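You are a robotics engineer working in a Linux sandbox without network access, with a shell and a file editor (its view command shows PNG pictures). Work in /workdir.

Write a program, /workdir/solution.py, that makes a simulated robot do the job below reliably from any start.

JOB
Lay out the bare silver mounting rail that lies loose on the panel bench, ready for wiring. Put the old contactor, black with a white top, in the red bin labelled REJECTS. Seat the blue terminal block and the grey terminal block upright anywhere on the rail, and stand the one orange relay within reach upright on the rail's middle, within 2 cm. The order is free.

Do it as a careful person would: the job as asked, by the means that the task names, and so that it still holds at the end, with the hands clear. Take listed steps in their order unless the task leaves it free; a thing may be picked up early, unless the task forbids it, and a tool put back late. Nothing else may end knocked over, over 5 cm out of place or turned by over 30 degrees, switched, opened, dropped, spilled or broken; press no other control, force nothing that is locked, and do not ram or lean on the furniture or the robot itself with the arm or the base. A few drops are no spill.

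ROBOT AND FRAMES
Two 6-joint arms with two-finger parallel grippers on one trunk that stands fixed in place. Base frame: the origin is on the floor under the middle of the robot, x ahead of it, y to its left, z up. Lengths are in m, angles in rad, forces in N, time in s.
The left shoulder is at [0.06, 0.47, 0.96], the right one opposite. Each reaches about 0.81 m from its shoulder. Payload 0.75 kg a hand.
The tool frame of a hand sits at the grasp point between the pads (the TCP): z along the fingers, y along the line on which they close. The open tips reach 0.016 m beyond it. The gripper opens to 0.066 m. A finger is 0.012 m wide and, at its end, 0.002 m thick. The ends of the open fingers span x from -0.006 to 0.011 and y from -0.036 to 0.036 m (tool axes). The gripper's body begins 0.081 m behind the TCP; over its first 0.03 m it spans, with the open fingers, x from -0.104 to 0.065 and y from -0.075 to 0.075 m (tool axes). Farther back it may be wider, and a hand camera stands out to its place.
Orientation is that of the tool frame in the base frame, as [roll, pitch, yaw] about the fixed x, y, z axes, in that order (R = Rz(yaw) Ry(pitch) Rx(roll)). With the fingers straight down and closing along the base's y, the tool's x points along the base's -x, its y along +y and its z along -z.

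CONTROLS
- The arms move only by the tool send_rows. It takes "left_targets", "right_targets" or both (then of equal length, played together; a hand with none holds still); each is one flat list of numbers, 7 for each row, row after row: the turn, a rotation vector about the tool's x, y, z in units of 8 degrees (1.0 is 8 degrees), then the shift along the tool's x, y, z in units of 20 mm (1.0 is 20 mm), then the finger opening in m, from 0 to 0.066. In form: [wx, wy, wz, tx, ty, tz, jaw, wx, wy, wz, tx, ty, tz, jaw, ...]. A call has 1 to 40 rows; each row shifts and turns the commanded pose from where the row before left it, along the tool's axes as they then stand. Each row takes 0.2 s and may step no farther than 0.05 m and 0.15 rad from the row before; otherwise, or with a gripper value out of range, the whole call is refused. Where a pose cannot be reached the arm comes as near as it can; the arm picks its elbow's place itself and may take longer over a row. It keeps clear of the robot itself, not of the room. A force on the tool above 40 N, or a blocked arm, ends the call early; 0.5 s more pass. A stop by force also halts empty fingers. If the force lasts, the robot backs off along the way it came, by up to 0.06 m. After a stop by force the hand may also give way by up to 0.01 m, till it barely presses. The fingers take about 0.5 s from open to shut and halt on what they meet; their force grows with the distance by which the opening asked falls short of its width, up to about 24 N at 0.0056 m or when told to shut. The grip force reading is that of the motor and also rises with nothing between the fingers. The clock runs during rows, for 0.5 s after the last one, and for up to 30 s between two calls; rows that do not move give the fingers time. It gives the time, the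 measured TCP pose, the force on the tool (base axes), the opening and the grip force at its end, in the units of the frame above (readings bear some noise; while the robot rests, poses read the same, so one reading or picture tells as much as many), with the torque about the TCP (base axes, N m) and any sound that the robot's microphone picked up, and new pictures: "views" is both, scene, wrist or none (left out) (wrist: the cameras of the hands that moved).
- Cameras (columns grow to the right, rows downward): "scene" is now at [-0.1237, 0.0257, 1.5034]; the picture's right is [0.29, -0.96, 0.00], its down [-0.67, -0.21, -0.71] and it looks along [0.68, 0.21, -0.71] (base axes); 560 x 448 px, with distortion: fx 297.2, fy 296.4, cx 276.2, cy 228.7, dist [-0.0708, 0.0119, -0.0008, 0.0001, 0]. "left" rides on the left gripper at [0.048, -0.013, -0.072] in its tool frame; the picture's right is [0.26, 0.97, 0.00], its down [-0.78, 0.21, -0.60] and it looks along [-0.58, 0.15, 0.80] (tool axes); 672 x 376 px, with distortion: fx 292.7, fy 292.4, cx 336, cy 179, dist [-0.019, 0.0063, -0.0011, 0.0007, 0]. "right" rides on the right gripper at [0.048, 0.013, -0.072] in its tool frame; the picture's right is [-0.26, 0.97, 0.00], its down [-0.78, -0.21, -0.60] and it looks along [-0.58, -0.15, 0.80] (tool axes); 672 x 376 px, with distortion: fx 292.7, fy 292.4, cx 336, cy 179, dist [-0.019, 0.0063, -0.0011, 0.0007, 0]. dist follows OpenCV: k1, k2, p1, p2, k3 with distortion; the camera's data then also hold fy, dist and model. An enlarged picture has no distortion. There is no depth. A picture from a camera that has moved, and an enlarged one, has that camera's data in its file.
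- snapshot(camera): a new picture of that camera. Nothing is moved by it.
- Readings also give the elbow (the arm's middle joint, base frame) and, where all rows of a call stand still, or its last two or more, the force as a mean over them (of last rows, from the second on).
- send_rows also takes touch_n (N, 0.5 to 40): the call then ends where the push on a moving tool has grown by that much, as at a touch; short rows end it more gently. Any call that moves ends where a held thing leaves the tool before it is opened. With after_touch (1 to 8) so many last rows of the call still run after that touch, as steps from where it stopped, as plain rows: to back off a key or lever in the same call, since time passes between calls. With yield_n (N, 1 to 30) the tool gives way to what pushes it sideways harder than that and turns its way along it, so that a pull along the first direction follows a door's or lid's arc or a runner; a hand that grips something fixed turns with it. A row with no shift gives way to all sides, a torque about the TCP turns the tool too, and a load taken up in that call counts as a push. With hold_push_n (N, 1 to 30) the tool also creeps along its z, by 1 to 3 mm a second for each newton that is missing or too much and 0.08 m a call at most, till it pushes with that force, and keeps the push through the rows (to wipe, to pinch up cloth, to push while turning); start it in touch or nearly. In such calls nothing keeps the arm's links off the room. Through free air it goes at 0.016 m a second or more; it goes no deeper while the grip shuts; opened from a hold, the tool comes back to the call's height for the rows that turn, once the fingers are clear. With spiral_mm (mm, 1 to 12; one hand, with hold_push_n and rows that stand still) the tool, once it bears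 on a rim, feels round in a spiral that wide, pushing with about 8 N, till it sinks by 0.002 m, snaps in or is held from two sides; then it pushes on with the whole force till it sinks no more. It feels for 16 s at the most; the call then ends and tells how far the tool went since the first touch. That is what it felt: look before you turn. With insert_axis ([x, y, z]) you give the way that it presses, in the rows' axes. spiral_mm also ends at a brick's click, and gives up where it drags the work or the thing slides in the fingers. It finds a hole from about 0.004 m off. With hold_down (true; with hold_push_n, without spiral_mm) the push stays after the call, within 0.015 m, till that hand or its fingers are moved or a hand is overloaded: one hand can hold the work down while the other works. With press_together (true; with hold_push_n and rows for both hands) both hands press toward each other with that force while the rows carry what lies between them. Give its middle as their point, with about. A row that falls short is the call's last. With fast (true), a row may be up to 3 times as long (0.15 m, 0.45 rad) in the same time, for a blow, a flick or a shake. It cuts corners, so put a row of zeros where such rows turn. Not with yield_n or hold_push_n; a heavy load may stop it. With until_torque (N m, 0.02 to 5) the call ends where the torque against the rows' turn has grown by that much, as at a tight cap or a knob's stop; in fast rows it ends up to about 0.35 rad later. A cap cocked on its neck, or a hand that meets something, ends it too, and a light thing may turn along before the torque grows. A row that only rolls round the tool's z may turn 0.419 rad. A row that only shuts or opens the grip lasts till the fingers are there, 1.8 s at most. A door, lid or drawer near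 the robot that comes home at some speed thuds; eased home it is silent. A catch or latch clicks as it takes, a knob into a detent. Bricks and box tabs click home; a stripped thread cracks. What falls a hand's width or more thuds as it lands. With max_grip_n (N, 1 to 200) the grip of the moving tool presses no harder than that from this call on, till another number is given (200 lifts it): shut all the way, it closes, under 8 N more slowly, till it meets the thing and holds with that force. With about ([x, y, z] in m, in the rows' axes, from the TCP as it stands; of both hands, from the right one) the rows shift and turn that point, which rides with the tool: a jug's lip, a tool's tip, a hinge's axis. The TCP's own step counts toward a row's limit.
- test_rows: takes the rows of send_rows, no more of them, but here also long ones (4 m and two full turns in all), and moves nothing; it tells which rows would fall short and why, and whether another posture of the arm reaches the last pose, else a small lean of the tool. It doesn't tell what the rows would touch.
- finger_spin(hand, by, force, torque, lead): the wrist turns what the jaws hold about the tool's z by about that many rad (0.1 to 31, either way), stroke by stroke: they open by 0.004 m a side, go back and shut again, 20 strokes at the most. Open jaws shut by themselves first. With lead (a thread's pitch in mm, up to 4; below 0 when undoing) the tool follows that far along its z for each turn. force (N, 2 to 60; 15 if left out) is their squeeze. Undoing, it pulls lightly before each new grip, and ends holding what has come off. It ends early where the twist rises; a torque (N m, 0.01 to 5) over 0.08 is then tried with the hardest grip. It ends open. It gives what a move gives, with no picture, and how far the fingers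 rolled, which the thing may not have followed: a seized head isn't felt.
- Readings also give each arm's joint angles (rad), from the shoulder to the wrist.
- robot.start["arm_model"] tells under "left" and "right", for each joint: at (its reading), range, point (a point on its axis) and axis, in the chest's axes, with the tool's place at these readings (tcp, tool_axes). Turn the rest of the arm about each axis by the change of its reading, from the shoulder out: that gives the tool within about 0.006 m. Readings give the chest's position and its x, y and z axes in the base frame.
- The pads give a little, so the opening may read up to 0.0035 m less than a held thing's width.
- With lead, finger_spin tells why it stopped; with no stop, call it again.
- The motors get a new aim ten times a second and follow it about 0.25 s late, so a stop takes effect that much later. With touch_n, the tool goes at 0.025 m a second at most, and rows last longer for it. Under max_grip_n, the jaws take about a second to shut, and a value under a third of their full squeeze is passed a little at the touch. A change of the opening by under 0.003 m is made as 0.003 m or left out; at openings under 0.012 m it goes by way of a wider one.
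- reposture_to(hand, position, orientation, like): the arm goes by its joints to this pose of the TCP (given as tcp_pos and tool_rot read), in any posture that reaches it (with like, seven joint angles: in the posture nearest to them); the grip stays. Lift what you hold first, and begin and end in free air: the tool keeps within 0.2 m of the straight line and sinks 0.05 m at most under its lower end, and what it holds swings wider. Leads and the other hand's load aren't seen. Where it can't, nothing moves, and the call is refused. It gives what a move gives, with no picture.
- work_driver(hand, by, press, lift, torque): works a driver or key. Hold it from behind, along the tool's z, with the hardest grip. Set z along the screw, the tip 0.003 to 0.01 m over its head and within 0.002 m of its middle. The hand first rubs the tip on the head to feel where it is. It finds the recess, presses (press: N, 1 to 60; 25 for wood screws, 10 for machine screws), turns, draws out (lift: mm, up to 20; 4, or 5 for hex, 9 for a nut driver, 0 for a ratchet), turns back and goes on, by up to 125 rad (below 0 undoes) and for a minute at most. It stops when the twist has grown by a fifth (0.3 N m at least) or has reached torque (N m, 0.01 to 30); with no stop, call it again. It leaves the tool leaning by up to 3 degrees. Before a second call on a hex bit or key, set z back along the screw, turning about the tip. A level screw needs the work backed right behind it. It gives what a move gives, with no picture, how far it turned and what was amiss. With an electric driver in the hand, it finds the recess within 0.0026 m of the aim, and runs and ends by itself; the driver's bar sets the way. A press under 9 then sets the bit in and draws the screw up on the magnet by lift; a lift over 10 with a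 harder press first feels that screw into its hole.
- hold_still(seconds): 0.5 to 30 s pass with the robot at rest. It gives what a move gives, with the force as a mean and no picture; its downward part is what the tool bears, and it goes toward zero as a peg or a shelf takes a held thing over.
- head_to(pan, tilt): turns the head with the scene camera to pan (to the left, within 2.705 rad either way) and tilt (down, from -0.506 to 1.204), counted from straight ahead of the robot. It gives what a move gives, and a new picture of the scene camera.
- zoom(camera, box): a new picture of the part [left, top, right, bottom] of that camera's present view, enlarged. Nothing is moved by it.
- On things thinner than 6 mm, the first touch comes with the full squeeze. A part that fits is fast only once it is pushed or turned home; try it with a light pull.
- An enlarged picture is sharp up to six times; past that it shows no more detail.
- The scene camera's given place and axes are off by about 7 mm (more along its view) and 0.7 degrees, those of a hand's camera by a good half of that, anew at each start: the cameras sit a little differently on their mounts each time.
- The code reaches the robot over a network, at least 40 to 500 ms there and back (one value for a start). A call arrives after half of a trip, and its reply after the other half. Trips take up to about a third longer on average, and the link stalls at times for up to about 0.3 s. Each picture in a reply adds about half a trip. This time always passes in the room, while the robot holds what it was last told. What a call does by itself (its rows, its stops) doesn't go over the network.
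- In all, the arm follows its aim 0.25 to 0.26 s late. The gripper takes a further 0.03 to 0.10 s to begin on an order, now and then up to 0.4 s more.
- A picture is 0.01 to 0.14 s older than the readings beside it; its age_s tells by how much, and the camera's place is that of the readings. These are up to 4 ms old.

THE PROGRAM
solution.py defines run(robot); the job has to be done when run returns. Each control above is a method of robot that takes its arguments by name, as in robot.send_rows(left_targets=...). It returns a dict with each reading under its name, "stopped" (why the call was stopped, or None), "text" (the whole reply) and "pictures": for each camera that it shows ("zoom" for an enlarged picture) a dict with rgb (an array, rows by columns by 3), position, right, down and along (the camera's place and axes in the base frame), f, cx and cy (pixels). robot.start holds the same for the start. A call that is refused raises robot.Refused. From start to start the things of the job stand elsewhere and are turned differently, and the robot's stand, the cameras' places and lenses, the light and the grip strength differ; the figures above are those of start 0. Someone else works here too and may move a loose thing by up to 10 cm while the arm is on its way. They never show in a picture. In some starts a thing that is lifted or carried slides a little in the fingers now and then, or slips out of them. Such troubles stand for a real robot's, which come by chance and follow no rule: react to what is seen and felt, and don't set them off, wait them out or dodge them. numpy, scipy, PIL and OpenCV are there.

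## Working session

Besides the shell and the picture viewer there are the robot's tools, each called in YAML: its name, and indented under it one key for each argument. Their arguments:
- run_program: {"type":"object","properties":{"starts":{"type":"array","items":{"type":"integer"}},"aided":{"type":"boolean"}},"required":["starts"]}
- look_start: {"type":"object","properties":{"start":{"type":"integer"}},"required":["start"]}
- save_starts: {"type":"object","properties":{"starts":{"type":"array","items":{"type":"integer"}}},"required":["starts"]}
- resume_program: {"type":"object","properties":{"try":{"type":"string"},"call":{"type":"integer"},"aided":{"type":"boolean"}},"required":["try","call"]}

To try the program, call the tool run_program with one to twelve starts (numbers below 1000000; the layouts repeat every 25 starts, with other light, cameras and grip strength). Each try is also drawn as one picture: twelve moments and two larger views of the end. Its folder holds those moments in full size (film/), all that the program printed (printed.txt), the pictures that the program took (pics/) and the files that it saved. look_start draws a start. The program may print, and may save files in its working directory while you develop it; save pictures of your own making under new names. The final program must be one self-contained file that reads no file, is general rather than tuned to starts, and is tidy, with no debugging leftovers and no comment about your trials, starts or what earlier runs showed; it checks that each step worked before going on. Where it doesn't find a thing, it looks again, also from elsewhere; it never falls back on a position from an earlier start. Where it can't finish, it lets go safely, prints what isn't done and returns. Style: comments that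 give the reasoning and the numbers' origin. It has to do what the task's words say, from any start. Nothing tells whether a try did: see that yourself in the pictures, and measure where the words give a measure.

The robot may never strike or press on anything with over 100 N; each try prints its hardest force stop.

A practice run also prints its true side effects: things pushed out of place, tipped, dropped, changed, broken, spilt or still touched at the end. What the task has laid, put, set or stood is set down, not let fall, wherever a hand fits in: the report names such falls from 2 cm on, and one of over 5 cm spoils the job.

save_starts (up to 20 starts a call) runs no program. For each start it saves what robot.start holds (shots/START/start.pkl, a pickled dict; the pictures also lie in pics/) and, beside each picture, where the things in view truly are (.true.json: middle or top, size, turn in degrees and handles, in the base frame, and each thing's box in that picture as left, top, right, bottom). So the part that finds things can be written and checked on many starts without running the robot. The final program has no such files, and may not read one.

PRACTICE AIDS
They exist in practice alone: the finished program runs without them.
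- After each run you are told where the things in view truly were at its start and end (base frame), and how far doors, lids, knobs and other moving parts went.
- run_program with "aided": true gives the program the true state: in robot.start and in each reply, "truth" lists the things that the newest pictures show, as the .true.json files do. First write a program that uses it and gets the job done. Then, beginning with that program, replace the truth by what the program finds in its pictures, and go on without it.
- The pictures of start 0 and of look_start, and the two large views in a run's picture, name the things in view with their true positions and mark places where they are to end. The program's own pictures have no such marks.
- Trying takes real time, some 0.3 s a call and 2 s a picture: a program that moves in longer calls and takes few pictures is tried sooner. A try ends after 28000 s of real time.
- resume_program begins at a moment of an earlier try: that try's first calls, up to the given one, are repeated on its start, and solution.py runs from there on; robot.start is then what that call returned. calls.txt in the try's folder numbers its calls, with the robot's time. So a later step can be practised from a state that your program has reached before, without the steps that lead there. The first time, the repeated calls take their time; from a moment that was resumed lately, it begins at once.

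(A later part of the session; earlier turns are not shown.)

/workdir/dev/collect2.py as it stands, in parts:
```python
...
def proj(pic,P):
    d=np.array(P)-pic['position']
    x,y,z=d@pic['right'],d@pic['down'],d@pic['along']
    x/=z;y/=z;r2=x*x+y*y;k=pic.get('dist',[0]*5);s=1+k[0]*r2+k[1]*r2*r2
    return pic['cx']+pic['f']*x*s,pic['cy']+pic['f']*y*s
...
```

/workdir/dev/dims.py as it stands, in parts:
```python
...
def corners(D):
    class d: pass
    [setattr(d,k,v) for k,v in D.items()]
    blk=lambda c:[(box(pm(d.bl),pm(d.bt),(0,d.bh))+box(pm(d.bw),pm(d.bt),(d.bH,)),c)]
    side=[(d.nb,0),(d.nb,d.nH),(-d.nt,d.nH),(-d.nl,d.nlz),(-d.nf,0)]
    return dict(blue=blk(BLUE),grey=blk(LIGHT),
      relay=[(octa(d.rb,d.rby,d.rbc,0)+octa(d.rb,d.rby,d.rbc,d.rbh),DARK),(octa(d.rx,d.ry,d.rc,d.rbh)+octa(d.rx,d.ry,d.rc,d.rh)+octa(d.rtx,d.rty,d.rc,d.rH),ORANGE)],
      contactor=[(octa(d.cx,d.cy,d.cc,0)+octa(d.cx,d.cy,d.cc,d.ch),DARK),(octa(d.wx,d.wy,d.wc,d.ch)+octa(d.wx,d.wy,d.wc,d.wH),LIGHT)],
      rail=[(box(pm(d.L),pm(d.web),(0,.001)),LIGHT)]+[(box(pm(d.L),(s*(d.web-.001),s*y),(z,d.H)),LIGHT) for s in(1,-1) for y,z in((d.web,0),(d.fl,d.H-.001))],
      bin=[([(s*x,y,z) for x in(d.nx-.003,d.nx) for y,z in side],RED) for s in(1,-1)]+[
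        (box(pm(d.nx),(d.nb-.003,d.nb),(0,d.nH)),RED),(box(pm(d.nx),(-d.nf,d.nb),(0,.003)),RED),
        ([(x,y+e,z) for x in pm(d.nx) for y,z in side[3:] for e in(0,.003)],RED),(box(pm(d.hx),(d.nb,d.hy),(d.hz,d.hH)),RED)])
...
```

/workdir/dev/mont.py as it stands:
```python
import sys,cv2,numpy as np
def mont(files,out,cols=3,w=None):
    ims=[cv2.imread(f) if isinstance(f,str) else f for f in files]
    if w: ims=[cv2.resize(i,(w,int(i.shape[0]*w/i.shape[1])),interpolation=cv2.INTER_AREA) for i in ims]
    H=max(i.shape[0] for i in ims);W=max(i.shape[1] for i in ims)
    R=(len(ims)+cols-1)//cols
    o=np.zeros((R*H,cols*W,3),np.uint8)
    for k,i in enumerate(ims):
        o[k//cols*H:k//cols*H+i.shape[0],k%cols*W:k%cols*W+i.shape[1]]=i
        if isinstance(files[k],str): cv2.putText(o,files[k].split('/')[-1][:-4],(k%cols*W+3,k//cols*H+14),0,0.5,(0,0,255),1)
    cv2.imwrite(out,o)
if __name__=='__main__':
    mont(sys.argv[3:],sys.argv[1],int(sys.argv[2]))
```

```bash
mkdir -p /workdir/src; cd /workdir/src; cat > 1_shapes.py <<'E'
"""Lay out a mounting rail: contactor into the rejects bin, relay and two terminal blocks onto the rail.

How it works
- Every part is known by its shape and colours. Its pose is found by laying the shape's outline on
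  the colour edges of a picture.
- The scene camera gives a map of the bench. The arms' readings are millimetres and degrees off, so
  close to the work the hand camera finds the hand itself in that map, and the last steps of a grasp
  or a set-down go by what it sees.
- A planner picks hand, grasp and goal so that the arm reaches and the hand stays clear. What one
  grasp cannot do (too far, or fallen over) is done by way of a free spot on the bench.
- After each move the bench is surveyed anew, and the next move follows from what is seen.

Units are m and rad; poses are 4 x 4 matrices in the base frame.
"""
from collections import namedtuple

import cv2
import numpy as np
from numpy.linalg import inv, norm
from scipy.spatial import ConvexHull
from scipy.spatial.transform import Rotation

# ---------------------------------------------------------------- geometry

UP = np.array([0.0, 0.0, 1.0])
FINGERS_DOWN = np.diag([-1.0, 1.0, -1.0])
DEG = np.pi / 180


def turn(vector):
    return Rotation.from_rotvec(np.asarray(vector, float)).as_matrix()


def turn_vector(matrix):
    return Rotation.from_matrix(matrix[..., :3, :3]).as_rotvec()


def pose_of(place=(0, 0, 0), axes=np.eye(3)):
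    pose = np.eye(4)
    pose[:3, :3], pose[:3, 3] = axes, place
    return pose


def shifted(pose, by):
    return pose_of(by) @ pose


def carry(pose, points):
    """Points given in the frame of a pose (or of a stack of poses), in the base frame."""
    pose = np.asarray(pose)
    if pose.ndim == 2:
        return np.asarray(points) @ pose[:3, :3].T + pose[:3, 3]
    return np.asarray(points) @ pose[:, :3, :3].transpose(0, 2, 1) + pose[:, None, :3, 3]


def angle_between(a, b):
    return norm(turn_vector(a[:3, :3].T @ b[:3, :3]))


def lean_of(pose):
    """Angle between a thing's own up and the vertical."""
    return np.arccos(np.clip(pose[2, 2], -1, 1))


def wrap(angle):
    return (angle + np.pi) % (2 * np.pi) - np.pi


def ramp(value, zero, one):
    return np.clip((value - zero) / (one - zero), 0, 1)


def tool_axes(heading, tilt, roll=0.0):
    """Fingers down, then swung by tilt toward heading. With tilt > 0 the hand camera is underneath."""
    return Rotation.from_euler("ZYX", [heading, -tilt, roll]).as_matrix() @ FINGERS_DOWN


# ---------------------------------------------------------------- shapes

BLUE, ORANGE, RED, LIGHT, DARK, TEAL = range(6)


class Shape:
    """A rigid thing made of convex solids of one paint each.

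    Only the first `traced` solids give outline edges; the rest merely hide what is behind them.
    """

    def __init__(self, solids, traced=None):
        self.faces, self.paints, self.boxes = [], [], []
        ends, edge_paints = [], []
        for index, (corners, paint) in enumerate(solids):
            corners = np.array(corners, float)
            planes = ConvexHull(corners).equations
            planes = planes[np.unique(np.round(planes, 5) + 0.0, axis=0, return_index=True)[1]]
            self.faces.append(planes)
            self.paints.append(paint)
            low, high = corners.min(0), corners.max(0)
            self.boxes.append(((low + high) / 2, (high - low) / 2))
            if traced is None or index < traced:
                # Two corners that share two faces are the ends of an edge.
                on = (np.abs(corners @ planes[:, :3].T + planes[:, 3]) < 1e-6).astype(int)
                pairs = np.argwhere(np.triu(on @ on.T >= 2, 1))
                ends.extend(corners[pairs])
                edge_paints.extend([paint] * len(pairs))
        self.edges, self.edge_paints = np.array(ends), np.array(edge_paints)
        self.corners = np.concatenate([np.array(corners, float) for corners, _ in solids])
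        self.middle = (self.corners.min(0) + self.corners.max(0)) / 2
        self.radius = norm(self.corners - self.middle, axis=1).max()
        self.skin = np.concatenate([box_skin(middle, half) for middle, half in self.boxes])


def both(value):
    return -value, value


def box(xs, ys, zs):
    return [(x, y, z) for x in xs for y in ys for z in zs]


def bevelled(x, y, bevel, z):
    """The corners of a level rectangle with its four corners cut off."""
    return [(a * (x - cut), b * (y - bevel + cut), z)
            for a in (1, -1) for b in (1, -1) for cut in (0, bevel)]


def box_skin(middle, half, spacing=0.014):
    """Points on the surface of a box, for clearance tests."""
    lines = [np.linspace(-1, 1, int(np.ceil(2 * h / spacing)) + 1) for h in half]
    grid = np.array(box(*lines))
    return middle + grid[np.abs(grid).max(1) == 1] * half


def block_shape(paint):
    return Shape([(box(both(0.028), both(0.008), (0, 0.0276))
                   + box(both(0.016), both(0.008), (0.0437,)), paint)])


def rail_shape():
    """A 35 x 7.5 mm top-hat rail that lies on its web, so things stand on its two flanges."""
    solids = [(box(both(0.0997), both(0.0128), (0, 0.001)), LIGHT)]
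    for side in (1, -1):
        solids.append((box(both(0.0997), (side * 0.0118, side * 0.0128), (0, 0.0072)), LIGHT))
        solids.append((box(both(0.0997), (side * 0.0118, side * 0.0175), (0.0062, 0.0072)), LIGHT))
    return Shape(solids)


def bin_shape():
    """Two side walls, back, floor, the low front lip (toward -y) and the hook at the back."""
    profile = [(0.0803, 0), (0.0803, 0.069), (-0.0616, 0.069), (-0.0879, 0.031), (-0.0803, 0)]
    solids = [[(side * x, y, z) for x in (0.0685, 0.0725) for y, z in profile] for side in (1, -1)]
    solids += [box(both(0.0725), (0.0755, 0.0803), (0, 0.069)),
               box(both(0.0725), both(0.0803), (0, 0.003)),
               [(x, y + wall, z) for x in both(0.0725) for y, z in profile[3:] for wall in (0, 0.004)],
               box(both(0.0596), (0.0803, 0.0905), (0.058, 0.0685))]
    return Shape([(corners, RED) for corners in solids])


def finger_shape(opening):
    """Both fingers in the tool frame: their last 31 mm exactly, the rest as a generous hull."""
    tip = ((-0.0009, 0.0091), (0.0, 0.001), (0.0161,))
    waist = ((-0.012, 0.0152), (0.0031, 0.0152), (-0.015,))
    root = ((-0.024, 0.030), (0.004, 0.036), (-0.048, -0.064))
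    return Shape([([(x, side * (opening / 2 + y), z) for x, y, z in box(*a) + box(*b)], DARK)
                  for a, b in ((tip, waist), (waist, root)) for side in (1, -1)], traced=2)


# The parts' dimensions, measured from enlarged pictures. Each origin is the middle of the foot.
SHAPES = {
    "bin": bin_shape(),
    "blue block": block_shape(BLUE),
    "relay": Shape([
        (bevelled(0.0175, 0.0175, 0.0005, 0) + bevelled(0.0175, 0.0175, 0.0005, 0.0106), DARK),
        (bevelled(0.0175, 0.0175, 0.003, 0.0106) + bevelled(0.0175, 0.0175, 0.003, 0.052)
         + bevelled(0.0151, 0.0151, 0.003, 0.0542), ORANGE)]),
    "contactor": Shape([
        (box(both(0.022), both(0.0368), (0, 0.0504)), DARK),
        (box(both(0.022), both(0.0205), (0.0504, 0.0785)), LIGHT)]),
    "rail": rail_shape(),
    "grey block": block_shape(LIGHT),
}
BLOCKS = ("blue block", "grey block")
BENCH_Z = 0.86        # height of the panel bench's top
RAIL_TOP = 0.0075     # the flanges, above the bench
BIN_FLOOR = 0.003     # the bin's floor, above the bench

# The ways a thing can rest: the turn from upright, and after which turn about the vertical it
# looks the same again. Upright comes first.
Rest = namedtuple("Rest", "axes period")
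UPRIGHT, ON_Y, ON_X, UPENDED = (turn(v) for v in
                                ((0, 0, 0), (np.pi / 2, 0, 0), (0, np.pi / 2, 0), (np.pi, 0, 0)))
OBLONG_RESTS = [Rest(UPRIGHT, np.pi), Rest(ON_Y, 2 * np.pi), Rest(ON_X, 2 * np.pi), Rest(UPENDED, np.pi)]
RESTS = {
    "bin": [Rest(UPRIGHT, 2 * np.pi)],
    "rail": [Rest(UPRIGHT, np.pi)],
    "relay": [Rest(UPRIGHT, np.pi / 2), Rest(ON_Y, 2 * np.pi), Rest(UPENDED, np.pi / 2)],
    "contactor": OBLONG_RESTS, "blue block": OBLONG_RESTS, "grey block": OBLONG_RESTS,
}


def resting(name, axes, x, y, level=BENCH_Z):
    """The pose of a thing with these axes, its middle over (x, y) and its lowest point at level."""
    shape = SHAPES[name]
    middle = axes @ shape.middle
    return pose_of((x - middle[0], y - middle[1], level - (shape.corners @ axes[2]).min()), axes)


def middle_of(name, pose):
    return carry(pose, SHAPES[name].middle)


def lowest_of(name, pose):
    return carry(pose, SHAPES[name].corners)[:, 2].min()

E
cat > 2_vision.py <<'E'

# ---------------------------------------------------------------- pictures

BENCH_RGB = np.array([92.0, 155.0, 152.0])    # the bench mat in neutral light: the white balance


class View:
    """An undistorted picture with its camera, and for each paint a map (0..1) of where it shows."""

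    def __init__(self, picture):
        self.focal = np.array([picture["f"], picture.get("fy", picture["f"])], float)
        self.centre = np.array([picture["cx"], picture["cy"]], float)
        left, _, right = np.linalg.svd(
            np.column_stack([picture["right"], picture["down"], picture["along"]]))
        self.pose = pose_of(picture["position"], left @ right)
        rgb = np.asarray(picture["rgb"])
        if "dist" in picture:
            lens = np.array([[self.focal[0], 0, self.centre[0]],
                             [0, self.focal[1], self.centre[1]], [0, 0, 1]])
            rgb = cv2.undistort(rgb, lens, np.asarray(picture["dist"], float))
        self.size = np.array(rgb.shape[1::-1])
        rgb = cv2.GaussianBlur(rgb.astype(np.float32), (0, 0), 0.6)
        green, blue = self.tints(rgb)
        mat = (green > 0.27) & (green < 1.0) & (np.abs(blue) < 0.25) & (rgb[..., 1] > 70)
        if mat.mean() > 0.02:
            rgb = (rgb * (BENCH_RGB / np.median(rgb[mat], axis=0))).astype(np.float32)
        self.rgb = rgb
        # After balancing, (green, blue) is about (0.5, 0) for the mat, (0, 0) for grey, (1.6, 0.9)
        # for blue, (-0.5, -1.3) for orange and (-2, -0.5) for red; the ramps lie in between.
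        green, blue = self.tints(rgb)
        bright = rgb.max(2)
        self.paints = np.array([
            ramp(blue, 0.25, 0.45) * ramp(bright, 45, 70),
            ramp(blue, -0.3, -0.5) * ramp(green, 0.05, -0.15) * ramp(green, -1.15, -0.9)
            * ramp(bright, 60, 90),
            ramp(green, -0.7, -1.0) * ramp(bright, 35, 55),
            ramp(green, 0.36, 0.22) * ramp(green, -0.3, -0.15) * ramp(np.abs(blue), 0.32, 0.2)
            * ramp(bright, 65, 90),
            ramp(bright, 85, 60) * ramp(green, -0.9, -0.6),
            ramp(green, 0.24, 0.36) * ramp(np.abs(blue), 0.3, 0.18) * ramp(bright, 60, 85),
        ], np.float32)

    @staticmethod
    def tints(rgb):
        """Log ratios green/red and blue/green, which shading leaves alone."""
        logs = np.log(rgb + 4)
        return logs[..., 1] - logs[..., 0], logs[..., 2] - logs[..., 1]

    def project(self, points):
        local = (np.asarray(points) - self.pose[:3, 3]) @ self.pose[:3, :3]
        return local[..., :2] / np.maximum(local[..., 2:], 1e-3) * self.focal + self.centre, local[..., 2]

    def rays(self, pixels):
        flat = (np.asarray(pixels, float) - self.centre) / self.focal
        return np.concatenate([flat, np.ones(flat.shape[:-1] + (1,))], -1) @ self.pose[:3, :3].T

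    def at_height(self, pixels, z):
        """Where the pixels' rays come down to height z (far away, for rays that never do)."""
        rays = self.rays(pixels)
        return self.pose[:3, 3] + rays * ((z - self.pose[2, 3]) / np.minimum(rays[..., 2:], -1e-3))

    def shows(self, pixels, border=0):
        return ((pixels >= border) & (pixels <= self.size - 1 - border)).all(-1)

    def paint_at(self, paints, pixels):
        """The share of the given paints at the nearest pixels."""
        column, row = np.moveaxis(np.clip(np.rint(pixels), 0, self.size - 1).astype(int), -1, 0)
        return self.paints[paints, row, column]

    def first_hits(self, pixels, things):
        """Depth, paint and index of the thing that each pixel would show (inf, -1, -1 for none)."""
        rays = self.rays(pixels)
        units = rays / norm(rays, axis=1)[:, None]
        depth = np.full(len(rays), np.inf)
        paint, owner = np.full((2, len(rays)), -1)
        for index, (shape, pose) in enumerate(things):
            to_middle = carry(pose, shape.middle) - self.pose[:3, 3]
            near = np.flatnonzero(to_middle @ to_middle - (units @ to_middle) ** 2 < shape.radius ** 2)
            if not len(near):
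                continue
            eye = (self.pose[:3, 3] - pose[:3, 3]) @ pose[:3, :3]
            local = rays[near] @ pose[:3, :3]
            for planes, solid_paint in zip(shape.faces, shape.paints):
                rate = local @ planes[:, :3].T
                rate[np.abs(rate) < 1e-12] = 1e-12
                crossing = -(planes[:, :3] @ eye + planes[:, 3]) / rate
                enter = np.where(rate < 0, crossing, -np.inf).max(1)
                leave = np.where(rate > 0, crossing, np.inf).min(1)
                hit = (enter > 0) & (enter < leave) & (enter < depth[near])
                depth[near[hit]], paint[near[hit]], owner[near[hit]] = enter[hit], solid_paint, index
        return depth, paint, owner


def sample(image, pixels):
    return cv2.remap(image, pixels.astype(np.float32), None, cv2.INTER_LINEAR,
                     borderMode=cv2.BORDER_REPLICATE)


# ---------------------------------------------------------------- laying shapes on pictures
# A "thing" below is a pair (shape, pose).

# Points of a shape where its paint ends, their pixels and outward normals, the paint, and whether
# what lies behind is another thing of the same paint.
Outline = namedtuple("Outline", "points pixels normals paints alike")


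def outline(view, things, index, spacing=4):
    """The visible outline of one of the things, a point every few pixels; None if nothing shows."""
    shape, pose = things[index]
    ends, depth = view.project(carry(pose, shape.edges))
    counts = np.minimum(norm(ends[:, 0] - ends[:, 1], axis=1) / spacing, 120).astype(int)
    counts[depth.max(1) < 0.02] = 0
    edge = np.repeat(np.arange(len(counts)), counts)
    share = (np.arange(len(edge)) - (np.cumsum(counts) - counts)[edge] + 0.5) / counts[edge]
    along = shape.edges[edge, 1] - shape.edges[edge, 0]
    points = shape.edges[edge, 0] + share[:, None] * along
    pixels, depth = view.project(carry(pose, points))
    keep = view.shows(pixels, 4) & (depth > 0.02)
    keep[keep] = view.first_hits(pixels[keep], things)[0] > depth[keep] - 0.0004
    if not keep.any():
        return None
    points, pixels, paints = points[keep], pixels[keep], shape.edge_paints[edge[keep]]
    tangents = view.project(carry(pose, points + 0.01 * along[keep]))[0] - pixels
    normals = tangents[:, ::-1] * (-1, 1) / norm(tangents, axis=1)[:, None]
    # Look close by and a little farther out on both sides: the thing's paint must fill just one.
    probes = pixels + np.array([0.3, 2.3, -0.3, -2.3])[:, None, None] * normals
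    _, seen, owner = (v.reshape(4, -1) for v in view.first_hits(probes.reshape(-1, 2), things))
    own = (seen == paints) & (owner == index)
    keep = (own[0] == own[1]) & (own[2] == own[3]) & (own[0] != own[2])
    if not keep.any():
        return None
    normals[own[0]] *= -1
    alike = np.where(own[0], seen[3], seen[1]) == paints
    return Outline(points[keep], pixels[keep], normals[keep], paints[keep], alike[keep])


def find_edges(view, line, reach):
    """For each outline point, how far out (pixels, within reach) the edge lies, and if there is one."""
    side = 6                                                  # half pixels averaged on either side
    steps = np.arange(-2 * reach - side, 2 * reach + side + 1) / 2
    inner = np.arange(side, len(steps) - side)
    probes = line.pixels[:, None] + steps[:, None] * line.normals[:, None]

    def drop(profile):
        total = np.cumsum(np.insert(profile, 0, 0, axis=1), axis=1)
        return (total[:, inner] - total[:, inner - side]
                - total[:, inner + side + 1] + total[:, inner + 1]) / side

    strength = np.zeros((len(probes), len(inner)))
    for paint in np.unique(line.paints):
        rows = line.paints == paint
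        strength[rows] = drop(sample(view.paints[paint], probes[rows]))
    if line.alike.any():
        # Like paint on both sides: only a step in brightness tells, so trust it close by alone.
        contrast = np.abs(drop(sample(view.rgb, probes[line.alike]).mean(2)))
        strength[line.alike] = contrast / (contrast + 20) * (np.abs(steps[inner]) <= 4)
    best = np.argmax(strength - 0.15 * np.abs(steps[inner]) / reach, axis=1)
    found = strength[np.arange(len(best)), best] > 0.5
    offsets = steps[inner][best]
    for _ in range(2):
        # To a fraction of a pixel: where the colour is half way between its two sides.
        across = offsets[:, None] + np.arange(-2.5, 2.6, 0.5)
        colours = sample(view.rgb, line.pixels[:, None] + across[..., None] * line.normals[:, None])
        colours = colours - colours[:, -2:].mean(1, keepdims=True)
        inside = colours[:, :2].mean(1, keepdims=True)
        share = np.clip((colours * inside).sum(2) / ((inside ** 2).sum(2) + 1), 0, 1)
        offsets = offsets + np.clip(share.sum(1) / 2 - 2.75, -1, 1)
    return offsets, found & view.shows(line.pixels + offsets[:, None] * line.normals, 3)


def agreement(view, things, index):
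    """How well a thing's outline and filling match the picture (0..1), and on how many points."""
    line = outline(view, things, index)
    if line is None:
        return 0.0, 0
    offsets, found = find_edges(view, line, 3)
    good = found & (np.abs(offsets) < 1.5)
    # Where the same paint goes on beyond the outline, a missing edge counts only half.
    mute = ~good & (view.paint_at(line.paints, line.pixels + 3 * line.normals) > 0.5) \
        & (view.paint_at(line.paints, line.pixels - 2 * line.normals) > 0.5)
    score = good.sum() / (len(good) - 0.5 * mute.sum())
    low, high = line.pixels.min(0), line.pixels.max(0)
    grid = np.stack(np.meshgrid(*np.linspace(low, high, 16).T), -1).reshape(-1, 2)
    _, paint, owner = view.first_hits(grid, things)
    if (owner == index).any():
        # Labels and screws cover up to half of a part.
        score *= ramp(view.paint_at(paint[owner == index], grid[owner == index]).mean(), 0.2, 0.5)
    return float(score), len(good)


def best_shift(view, line, radius, stride=2):
    """The shift within radius (pixels) that best lays an outline on its paint, and its score."""
    span = np.arange(-(radius // stride), radius // stride + 1) * stride
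    shifts = np.stack(np.meshgrid(span, span), -1).reshape(-1, 2)
    every = slice(None, None, len(line.pixels) // 60 + 1)
    pixels, normals, paints = line.pixels[every, None], line.normals[every, None], line.paints[every, None]
    gap = 1.0 + stride
    inside, outside = pixels - gap * normals + shifts, pixels + gap * normals + shifts
    scores = (np.maximum(view.paint_at(paints, inside) - view.paint_at(paints, outside), 0)
              * view.shows(outside)).mean(0)
    best = np.argmax(scores - 0.05 * norm(shifts, axis=1) / radius)
    return shifts[best], scores[best]


def fit(view, things, play, reaches=(10, 6, 3, 3), used=None, riding=(), pivot=None, shift=None):
    """Adjust poses till the outlines lie on the picture's edges; returns the things, adjusted.

    play maps a thing's index, or "camera", to how far it may be off: three shifts and three turns,
    in the base frame's axes. The camera (view.pose, changed in place) turns about pivot, and the
    riding things go with it. Only the used things' edges count. shift, in pixels, is a first guess
    of where they lie. Each round seeks the edges within its reach and solves by Gauss-Newton, with
    Cauchy weights against stray edges.
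    """
    things, first, first_camera = list(things), list(things), view.pose
    keys = list(play)
    spread = np.concatenate([play[key] for key in keys])
    change = np.zeros(len(spread))
    used = [k for k in range(len(things)) if k not in riding] if used is None else used
    pivot = first_camera[:3, 3] if pivot is None else pivot

    def moved(pose, about, by):
        return pose_of(about + by[:3], turn(by[3:])) @ pose_of(-about) @ pose

    for reach in reaches if shift is None else (None, *reaches):
        matches = []
        for index in used:
            line = outline(view, things, index)
            if line is not None and reach is None:
                matches.append((index, line.points, line.normals, line.pixels + shift))
            elif line is not None:
                offsets, found = find_edges(view, line, reach)
                edges = line.pixels + offsets[:, None] * line.normals
                matches.append((index, line.points[found], line.normals[found], edges[found]))
        for _ in range(4):
            matrix, pull = np.diag(spread ** -2), -change / spread ** 2
            for index, points, normals, edges in matches:
                pose = things[index][1]
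                points = carry(pose, points)
                pixels, depth = view.project(points)
                misses = ((edges - pixels) * normals).sum(1)
                slope = np.column_stack([normals * view.focal, -(normals * (pixels - view.centre)).sum(1)])
                slope = slope / depth[:, None] @ view.pose[:3, :3].T
                jacobian = np.zeros((len(misses), len(keys), 6))
                if index in play:
                    jacobian[:, keys.index(index)] = np.hstack([slope, np.cross(points - pose[:3, 3], slope)])
                if "camera" in play:
                    slot = keys.index("camera")
                    arm = points - pivot - change[6 * slot:6 * slot + 3]
                    jacobian[:, slot] = -np.hstack([slope, np.cross(arm, slope)])
                jacobian = jacobian.reshape(len(misses), len(spread))
                weights = np.full(len(misses), 0.02) if reach is None \
                    else (3 / reach) / (1 + (4 * misses / reach) ** 2)
                matrix += jacobian.T @ (jacobian * weights[:, None])
                pull += jacobian.T @ (weights * misses)
            change += np.linalg.solve(matrix, pull)
            for key, by in zip(keys, change.reshape(-1, 6)):
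                if key == "camera":
                    view.pose = moved(first_camera, pivot, by)
                    for index in riding:
                        things[index] = first[index][0], moved(first[index][1], pivot, by)
                else:
                    things[key] = first[key][0], moved(first[key][1], first[key][1][:3, 3], by)
    return things


def level_play(shift, spin):
    """Play for a thing that stays on its level, as it rests."""
    return np.array([shift, shift, 1e-6, 1e-6, 1e-6, spin])


def free_play(shift, spin):
    return np.repeat([shift, spin], 3)


# ---------------------------------------------------------------- finding things

SURE, LIKELY = 0.8, 0.55       # agreements: a clean match, and the least that is believed
KEY_PAINT = {"bin": RED, "blue block": BLUE, "relay": ORANGE,
             "contactor": LIGHT, "rail": LIGHT, "grey block": LIGHT}


def things_of(poses):
    return [(SHAPES[name], pose) for name, pose in poses.items()]


def refine(view, name, pose, others, play=level_play(0.02, 0.3), reaches=(8, 5, 3, 3)):
    """Fit one thing among the others, which may hide it; returns (score, pose)."""
    things = fit(view, [(SHAPES[name], pose)] + others, {0: play}, reaches, used=[0])
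    score, count = agreement(view, things, 0)
    # A sliver proves little: the score fades as less than half of the outline stays unhidden.
    whole = outline(view, things[:1], 0)
    if whole is None or count < 10:
        return 0.0, things[0][1]
    return score * ramp(count / len(whole.points), 0.1, 0.45), things[0][1]


def seeds_for(view, name, others, allowed):
    """Places about 35 mm apart where the thing's paint shows and no other thing accounts for it."""
    shape = SHAPES[name]
    mask = (view.paints[KEY_PAINT[name]] > 0.5).astype(np.uint8)
    if KEY_PAINT[name] == LIGHT:
        # Light patches over 90 mm across (floor, base plate, printer) are none of the parts.
        width = int(0.09 * view.focal[0] / view.project(view.at_height(view.size / 2, BENCH_Z))[1])
        if 3 < width < 120:
            disc = cv2.getStructuringElement(cv2.MORPH_ELLIPSE, (width, width))
            mask -= cv2.morphologyEx(mask, cv2.MORPH_OPEN, disc) & mask
    mask = cv2.erode(mask, np.ones((3, 3), np.uint8))
    pixels = 2.0 * np.argwhere(mask[::2, ::2])[:, ::-1]
    height = 0.06 if name == "contactor" else shape.middle[2]        # where the key paint is
    places = view.at_height(pixels, BENCH_Z + height)
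    keep = allowed(places)
    keep[keep] = view.first_hits(pixels[keep], others)[1] != KEY_PAINT[name]
    places, seeds = places[keep], []
    spacing = 0.08 if name == "bin" else 0.035
    while len(places):
        cells, which, counts = np.unique(np.floor(places[:, :2] / spacing), axis=0,
                                         return_inverse=True, return_counts=True)
        if counts.max() < 3:
            break
        seed = places[which.ravel() == counts.argmax()].mean(0)
        seed = places[norm(places - seed, axis=1) < 1.5 * spacing].mean(0) * 0.5 + seed * 0.5
        seeds.append(seed)
        gone = (norm(places - seed, axis=1) < spacing) | (which.ravel() == counts.argmax())
        places = places[~gone]
    return seeds[:40]


def search(view, name, others, allowed):
    """Seek a thing wherever allowed(places) holds, upright first; returns (score, pose)."""
    shape = SHAPES[name]
    seeds = seeds_for(view, name, others, allowed)
    spin = {"rail": 6, "bin": 10}.get(name, 15) * DEG
    best = (0.0, None)
    for rest in RESTS[name]:
        guesses = []
        for seed in seeds:
            scale = view.focal[0] / view.project(seed)[1]                # pixels a metre
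            radius = int(scale * (0.06 if name == "bin" else 0.035)) + 2
            for yaw in np.arange(0, rest.period - 1e-6, spin):
                axes = turn(yaw * UP) @ rest.axes
                pose = resting(name, axes, *seed[:2])
                line = outline(view, [(shape, pose)], 0, spacing=3)
                if line is None or len(line.points) < 10:
                    continue
                shift, score = best_shift(view, line, radius, stride=max(2, radius // 12))
                middle = middle_of(name, pose)
                place = view.at_height(view.project(middle)[0] + shift, middle[2])
                guesses.append((score, resting(name, axes, *place[:2])))
        tried = []
        for score, pose in sorted(guesses, key=lambda guess: -guess[0]):
            if score < 0.2 or len(tried) == 8:
                break
            if any(norm((pose - other)[:3, 3]) < 0.012 and angle_between(pose, other) < 1.5 * spin
                   for other in tried):
                continue
            tried.append(pose)
            found = refine(view, name, pose, others)
            # A thing is taken to have fallen over only if that fits clearly better.
            margin = 0.08 if best[1] is not None and lean_of(best[1]) < 0.1 < lean_of(pose) else 0.0
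            if found[0] > best[0] + margin and allowed(middle_of(name, found[1])[None])[0]:
                best = found
        if best[0] > SURE:
            break
    return best

E
cd ..; cat > dev/build.sh <<'E'
#!/bin/bash
cd /workdir; cat src/[0-9]_*.py > dev/sol.py
E
chmod +x dev/build.sh; dev/build.sh; cat > dev/util.py <<'E'
import sys,pickle,glob,time,json; sys.path.insert(0,'/workdir/dev')
from sol import *
from mont import mont
np.set_printoptions(precision=1,suppress=True,linewidth=170)
def truth_poses(tr):
    out={};bl=[]
    for t in tr:
        c=t.get('centre',t.get('top')); n=t['name']
        if n not in('contactor','terminal block','mounting rail','relay','rejects bin','picking bin'): continue
        T=pose_of((c[0],c[1],BENCH_Z),turn((0,0,np.radians(t['yaw']))))
        if n=='terminal block': bl.append(T)
        else: out[{'mounting rail':'rail','rejects bin':'bin','picking bin':'bin'}.get(n,n)]=T
    if len(bl)==2: out['blue block'],out['grey block']=bl
    return out
def draw(view,things,scale=1):
    im=cv2.resize(np.clip(view.rgb[:,:,::-1],0,255).astype(np.uint8),None,fx=scale,fy=scale,interpolation=cv2.INTER_CUBIC)
    for k in range(len(things)):
        o=outline(view,things,k)
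        if o is None: continue
        t,ok=find_edges(view,o,3)
        for uv,g,tt in zip(o.pixels,ok,t):
            p=((uv+0.5)*scale-0.5).round().astype(int)
            cv2.circle(im,tuple(int(v) for v in p),1,(0,255,255) if g and abs(tt)<1.5 else (255,0,255),-1)
    return im
def yaw(T): return np.degrees(np.arctan2(T[1,0],T[0,0]))
E
cat > dev/t_det.py <<'E'
from util import *
ims=[]
allowed=lambda P:(P[:,0]>0.17)&(np.hypot(P[:,0]-0.06,np.abs(P[:,1])-0.47)<0.83)
for run in sorted(glob.glob('/workdir/runs/006*')):
    st,log=pickle.load(open(f'{run}/log.pkl','rb'))
    tp=truth_poses([r for t,h,c,r in log if t=='head'][0]['truth'])
    v=View([r for t,h,c,r in log if t=='wide'][0]['pictures']['zoom'])
    P={};t0=time.time();o=''
    for n in SHAPES:
        t1=time.time();sc,T=search(v,n,things_of(P),allowed)
        if sc>LIKELY: P[n]=T
        e=(T-tp[n])[:2,3]*1e3 if n in tp and T is not None else np.zeros(2)
        per=np.degrees(RESTS[n][0].period); dy=(yaw(T)-yaw(tp[n])+per/2)%per-per/2 if n in tp and T is not None else 0
        o+=f' {n[:4]} {sc:.2f} {e[0]:.0f},{e[1]:.0f},{dy:.0f} {time.time()-t1:.1f}s|'
    print(run[-2:],o); ims.append(draw(v,things_of(P)))
mont(ims[:4]+ims[-2:],'/workdir/dev/a.png',3)
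E
cd dev; OMP_NUM_THREADS=1 python3 t_det.py
```

```text
25  bin 0.98 0,0,0 1.2s| blue 1.00 -2,2,1 0.1s| rela 0.75 -2,0,1 0.2s| cont 0.84 -2,1,-0 0.8s| rail 1.00 319,686,90 3.0s| grey 1.00 -0,1,0 0.5s|
26  bin 0.96 -16,2,1 0.9s| blue 1.00 -10,4,-0 0.0s| rela 0.75 -12,8,3 0.1s| cont 0.83 -7,6,0 0.9s| rail 0.98 -9,5,0 3.6s| grey 1.00 -15,7,1 0.6s|
27  bin 0.73 18,-1,1 0.9s| blue 0.95 4,-6,1 0.1s| rela 0.71 11,-12,1 0.2s| cont 0.96 14,-5,1 0.8s| rail 0.97 7,-7,-0 3.4s| grey 0.87 20,-12,2 0.6s|
28  bin 0.85 2,10,0 1.3s| blue 1.00 4,9,0 0.1s| rela 0.88 4,13,-2 0.0s| cont 0.95 4,11,-1 1.0s| rail 1.00 4,9,1 3.9s| grey 1.00 3,9,-3 0.6s|
29  bin 0.85 13,3,1 0.9s| blue 0.89 11,1,2 0.1s| rela 0.82 11,-0,0 0.0s| cont 0.90 10,-1,0 0.9s| rail 0.95 10,-0,0 3.7s| grey 0.82 151,824,27 0.6s|
30  bin 0.92 0,0,0 1.4s| blue 1.00 1,11,4 0.1s| rela 0.80 1,9,-3 0.2s| cont 0.91 1,10,1 0.9s| rail 0.97 2,10,-0 3.6s| grey 1.00 4,11,1 0.6s|
31  bin 1.00 0,0,0 1.1s| blue 0.88 -3,-5,-0 0.1s| rela 0.83 -0,-7,2 0.1s| cont 0.95 -1,-5,0 0.9s| rail 1.00 -2,-5,-0 3.6s| grey 0.94 -0,-6,-3 0.5s|
33  bin 0.91 0,0,0 1.2s| blue 1.00 17,-1,-0 0.1s| rela 0.71 19,-2,0 0.1s| cont 0.96 19,-1,-0 0.9s| rail 0.99 15,-0,-0 3.5s| grey 1.00 24,-3,1 0.5s|
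34  bin 0.86 -1,10,0 1.3s| blue 1.00 1,6,0 0.1s| rela 0.92 5,6,-1 0.0s| cont 0.99 4,6,0 0.9s| rail 1.00 276,591,64 3.6s| grey 1.00 3,7,3 0.6s|
35  bin 0.88 0,0,0 1.4s| blue 1.00 -23,4,1 0.1s| rela 0.78 -23,13,3 0.2s| cont 0.97 -22,10,1 0.9s| rail 0.96 -16,7,0 3.7s| grey 1.00 -25,7,2 0.5s|
36  bin 0.87 6,16,0 1.4s| blue 1.00 6,12,1 0.1s| rela 0.77 7,15,-0 0.1s| cont 0.89 6,12,0 0.9s| rail 1.00 6,11,0 3.8s| grey 1.00 7,16,3 0.6s|
37  bin 1.00 6,-6,0 1.7s| blue 1.00 8,-6,2 0.1s| rela 0.24 25,-6,31 0.2s| cont 0.94 10,-6,-1 1.0s| rail 1.00 9,-7,0 4.0s| grey 0.94 11,-6,2 0.6s|
```

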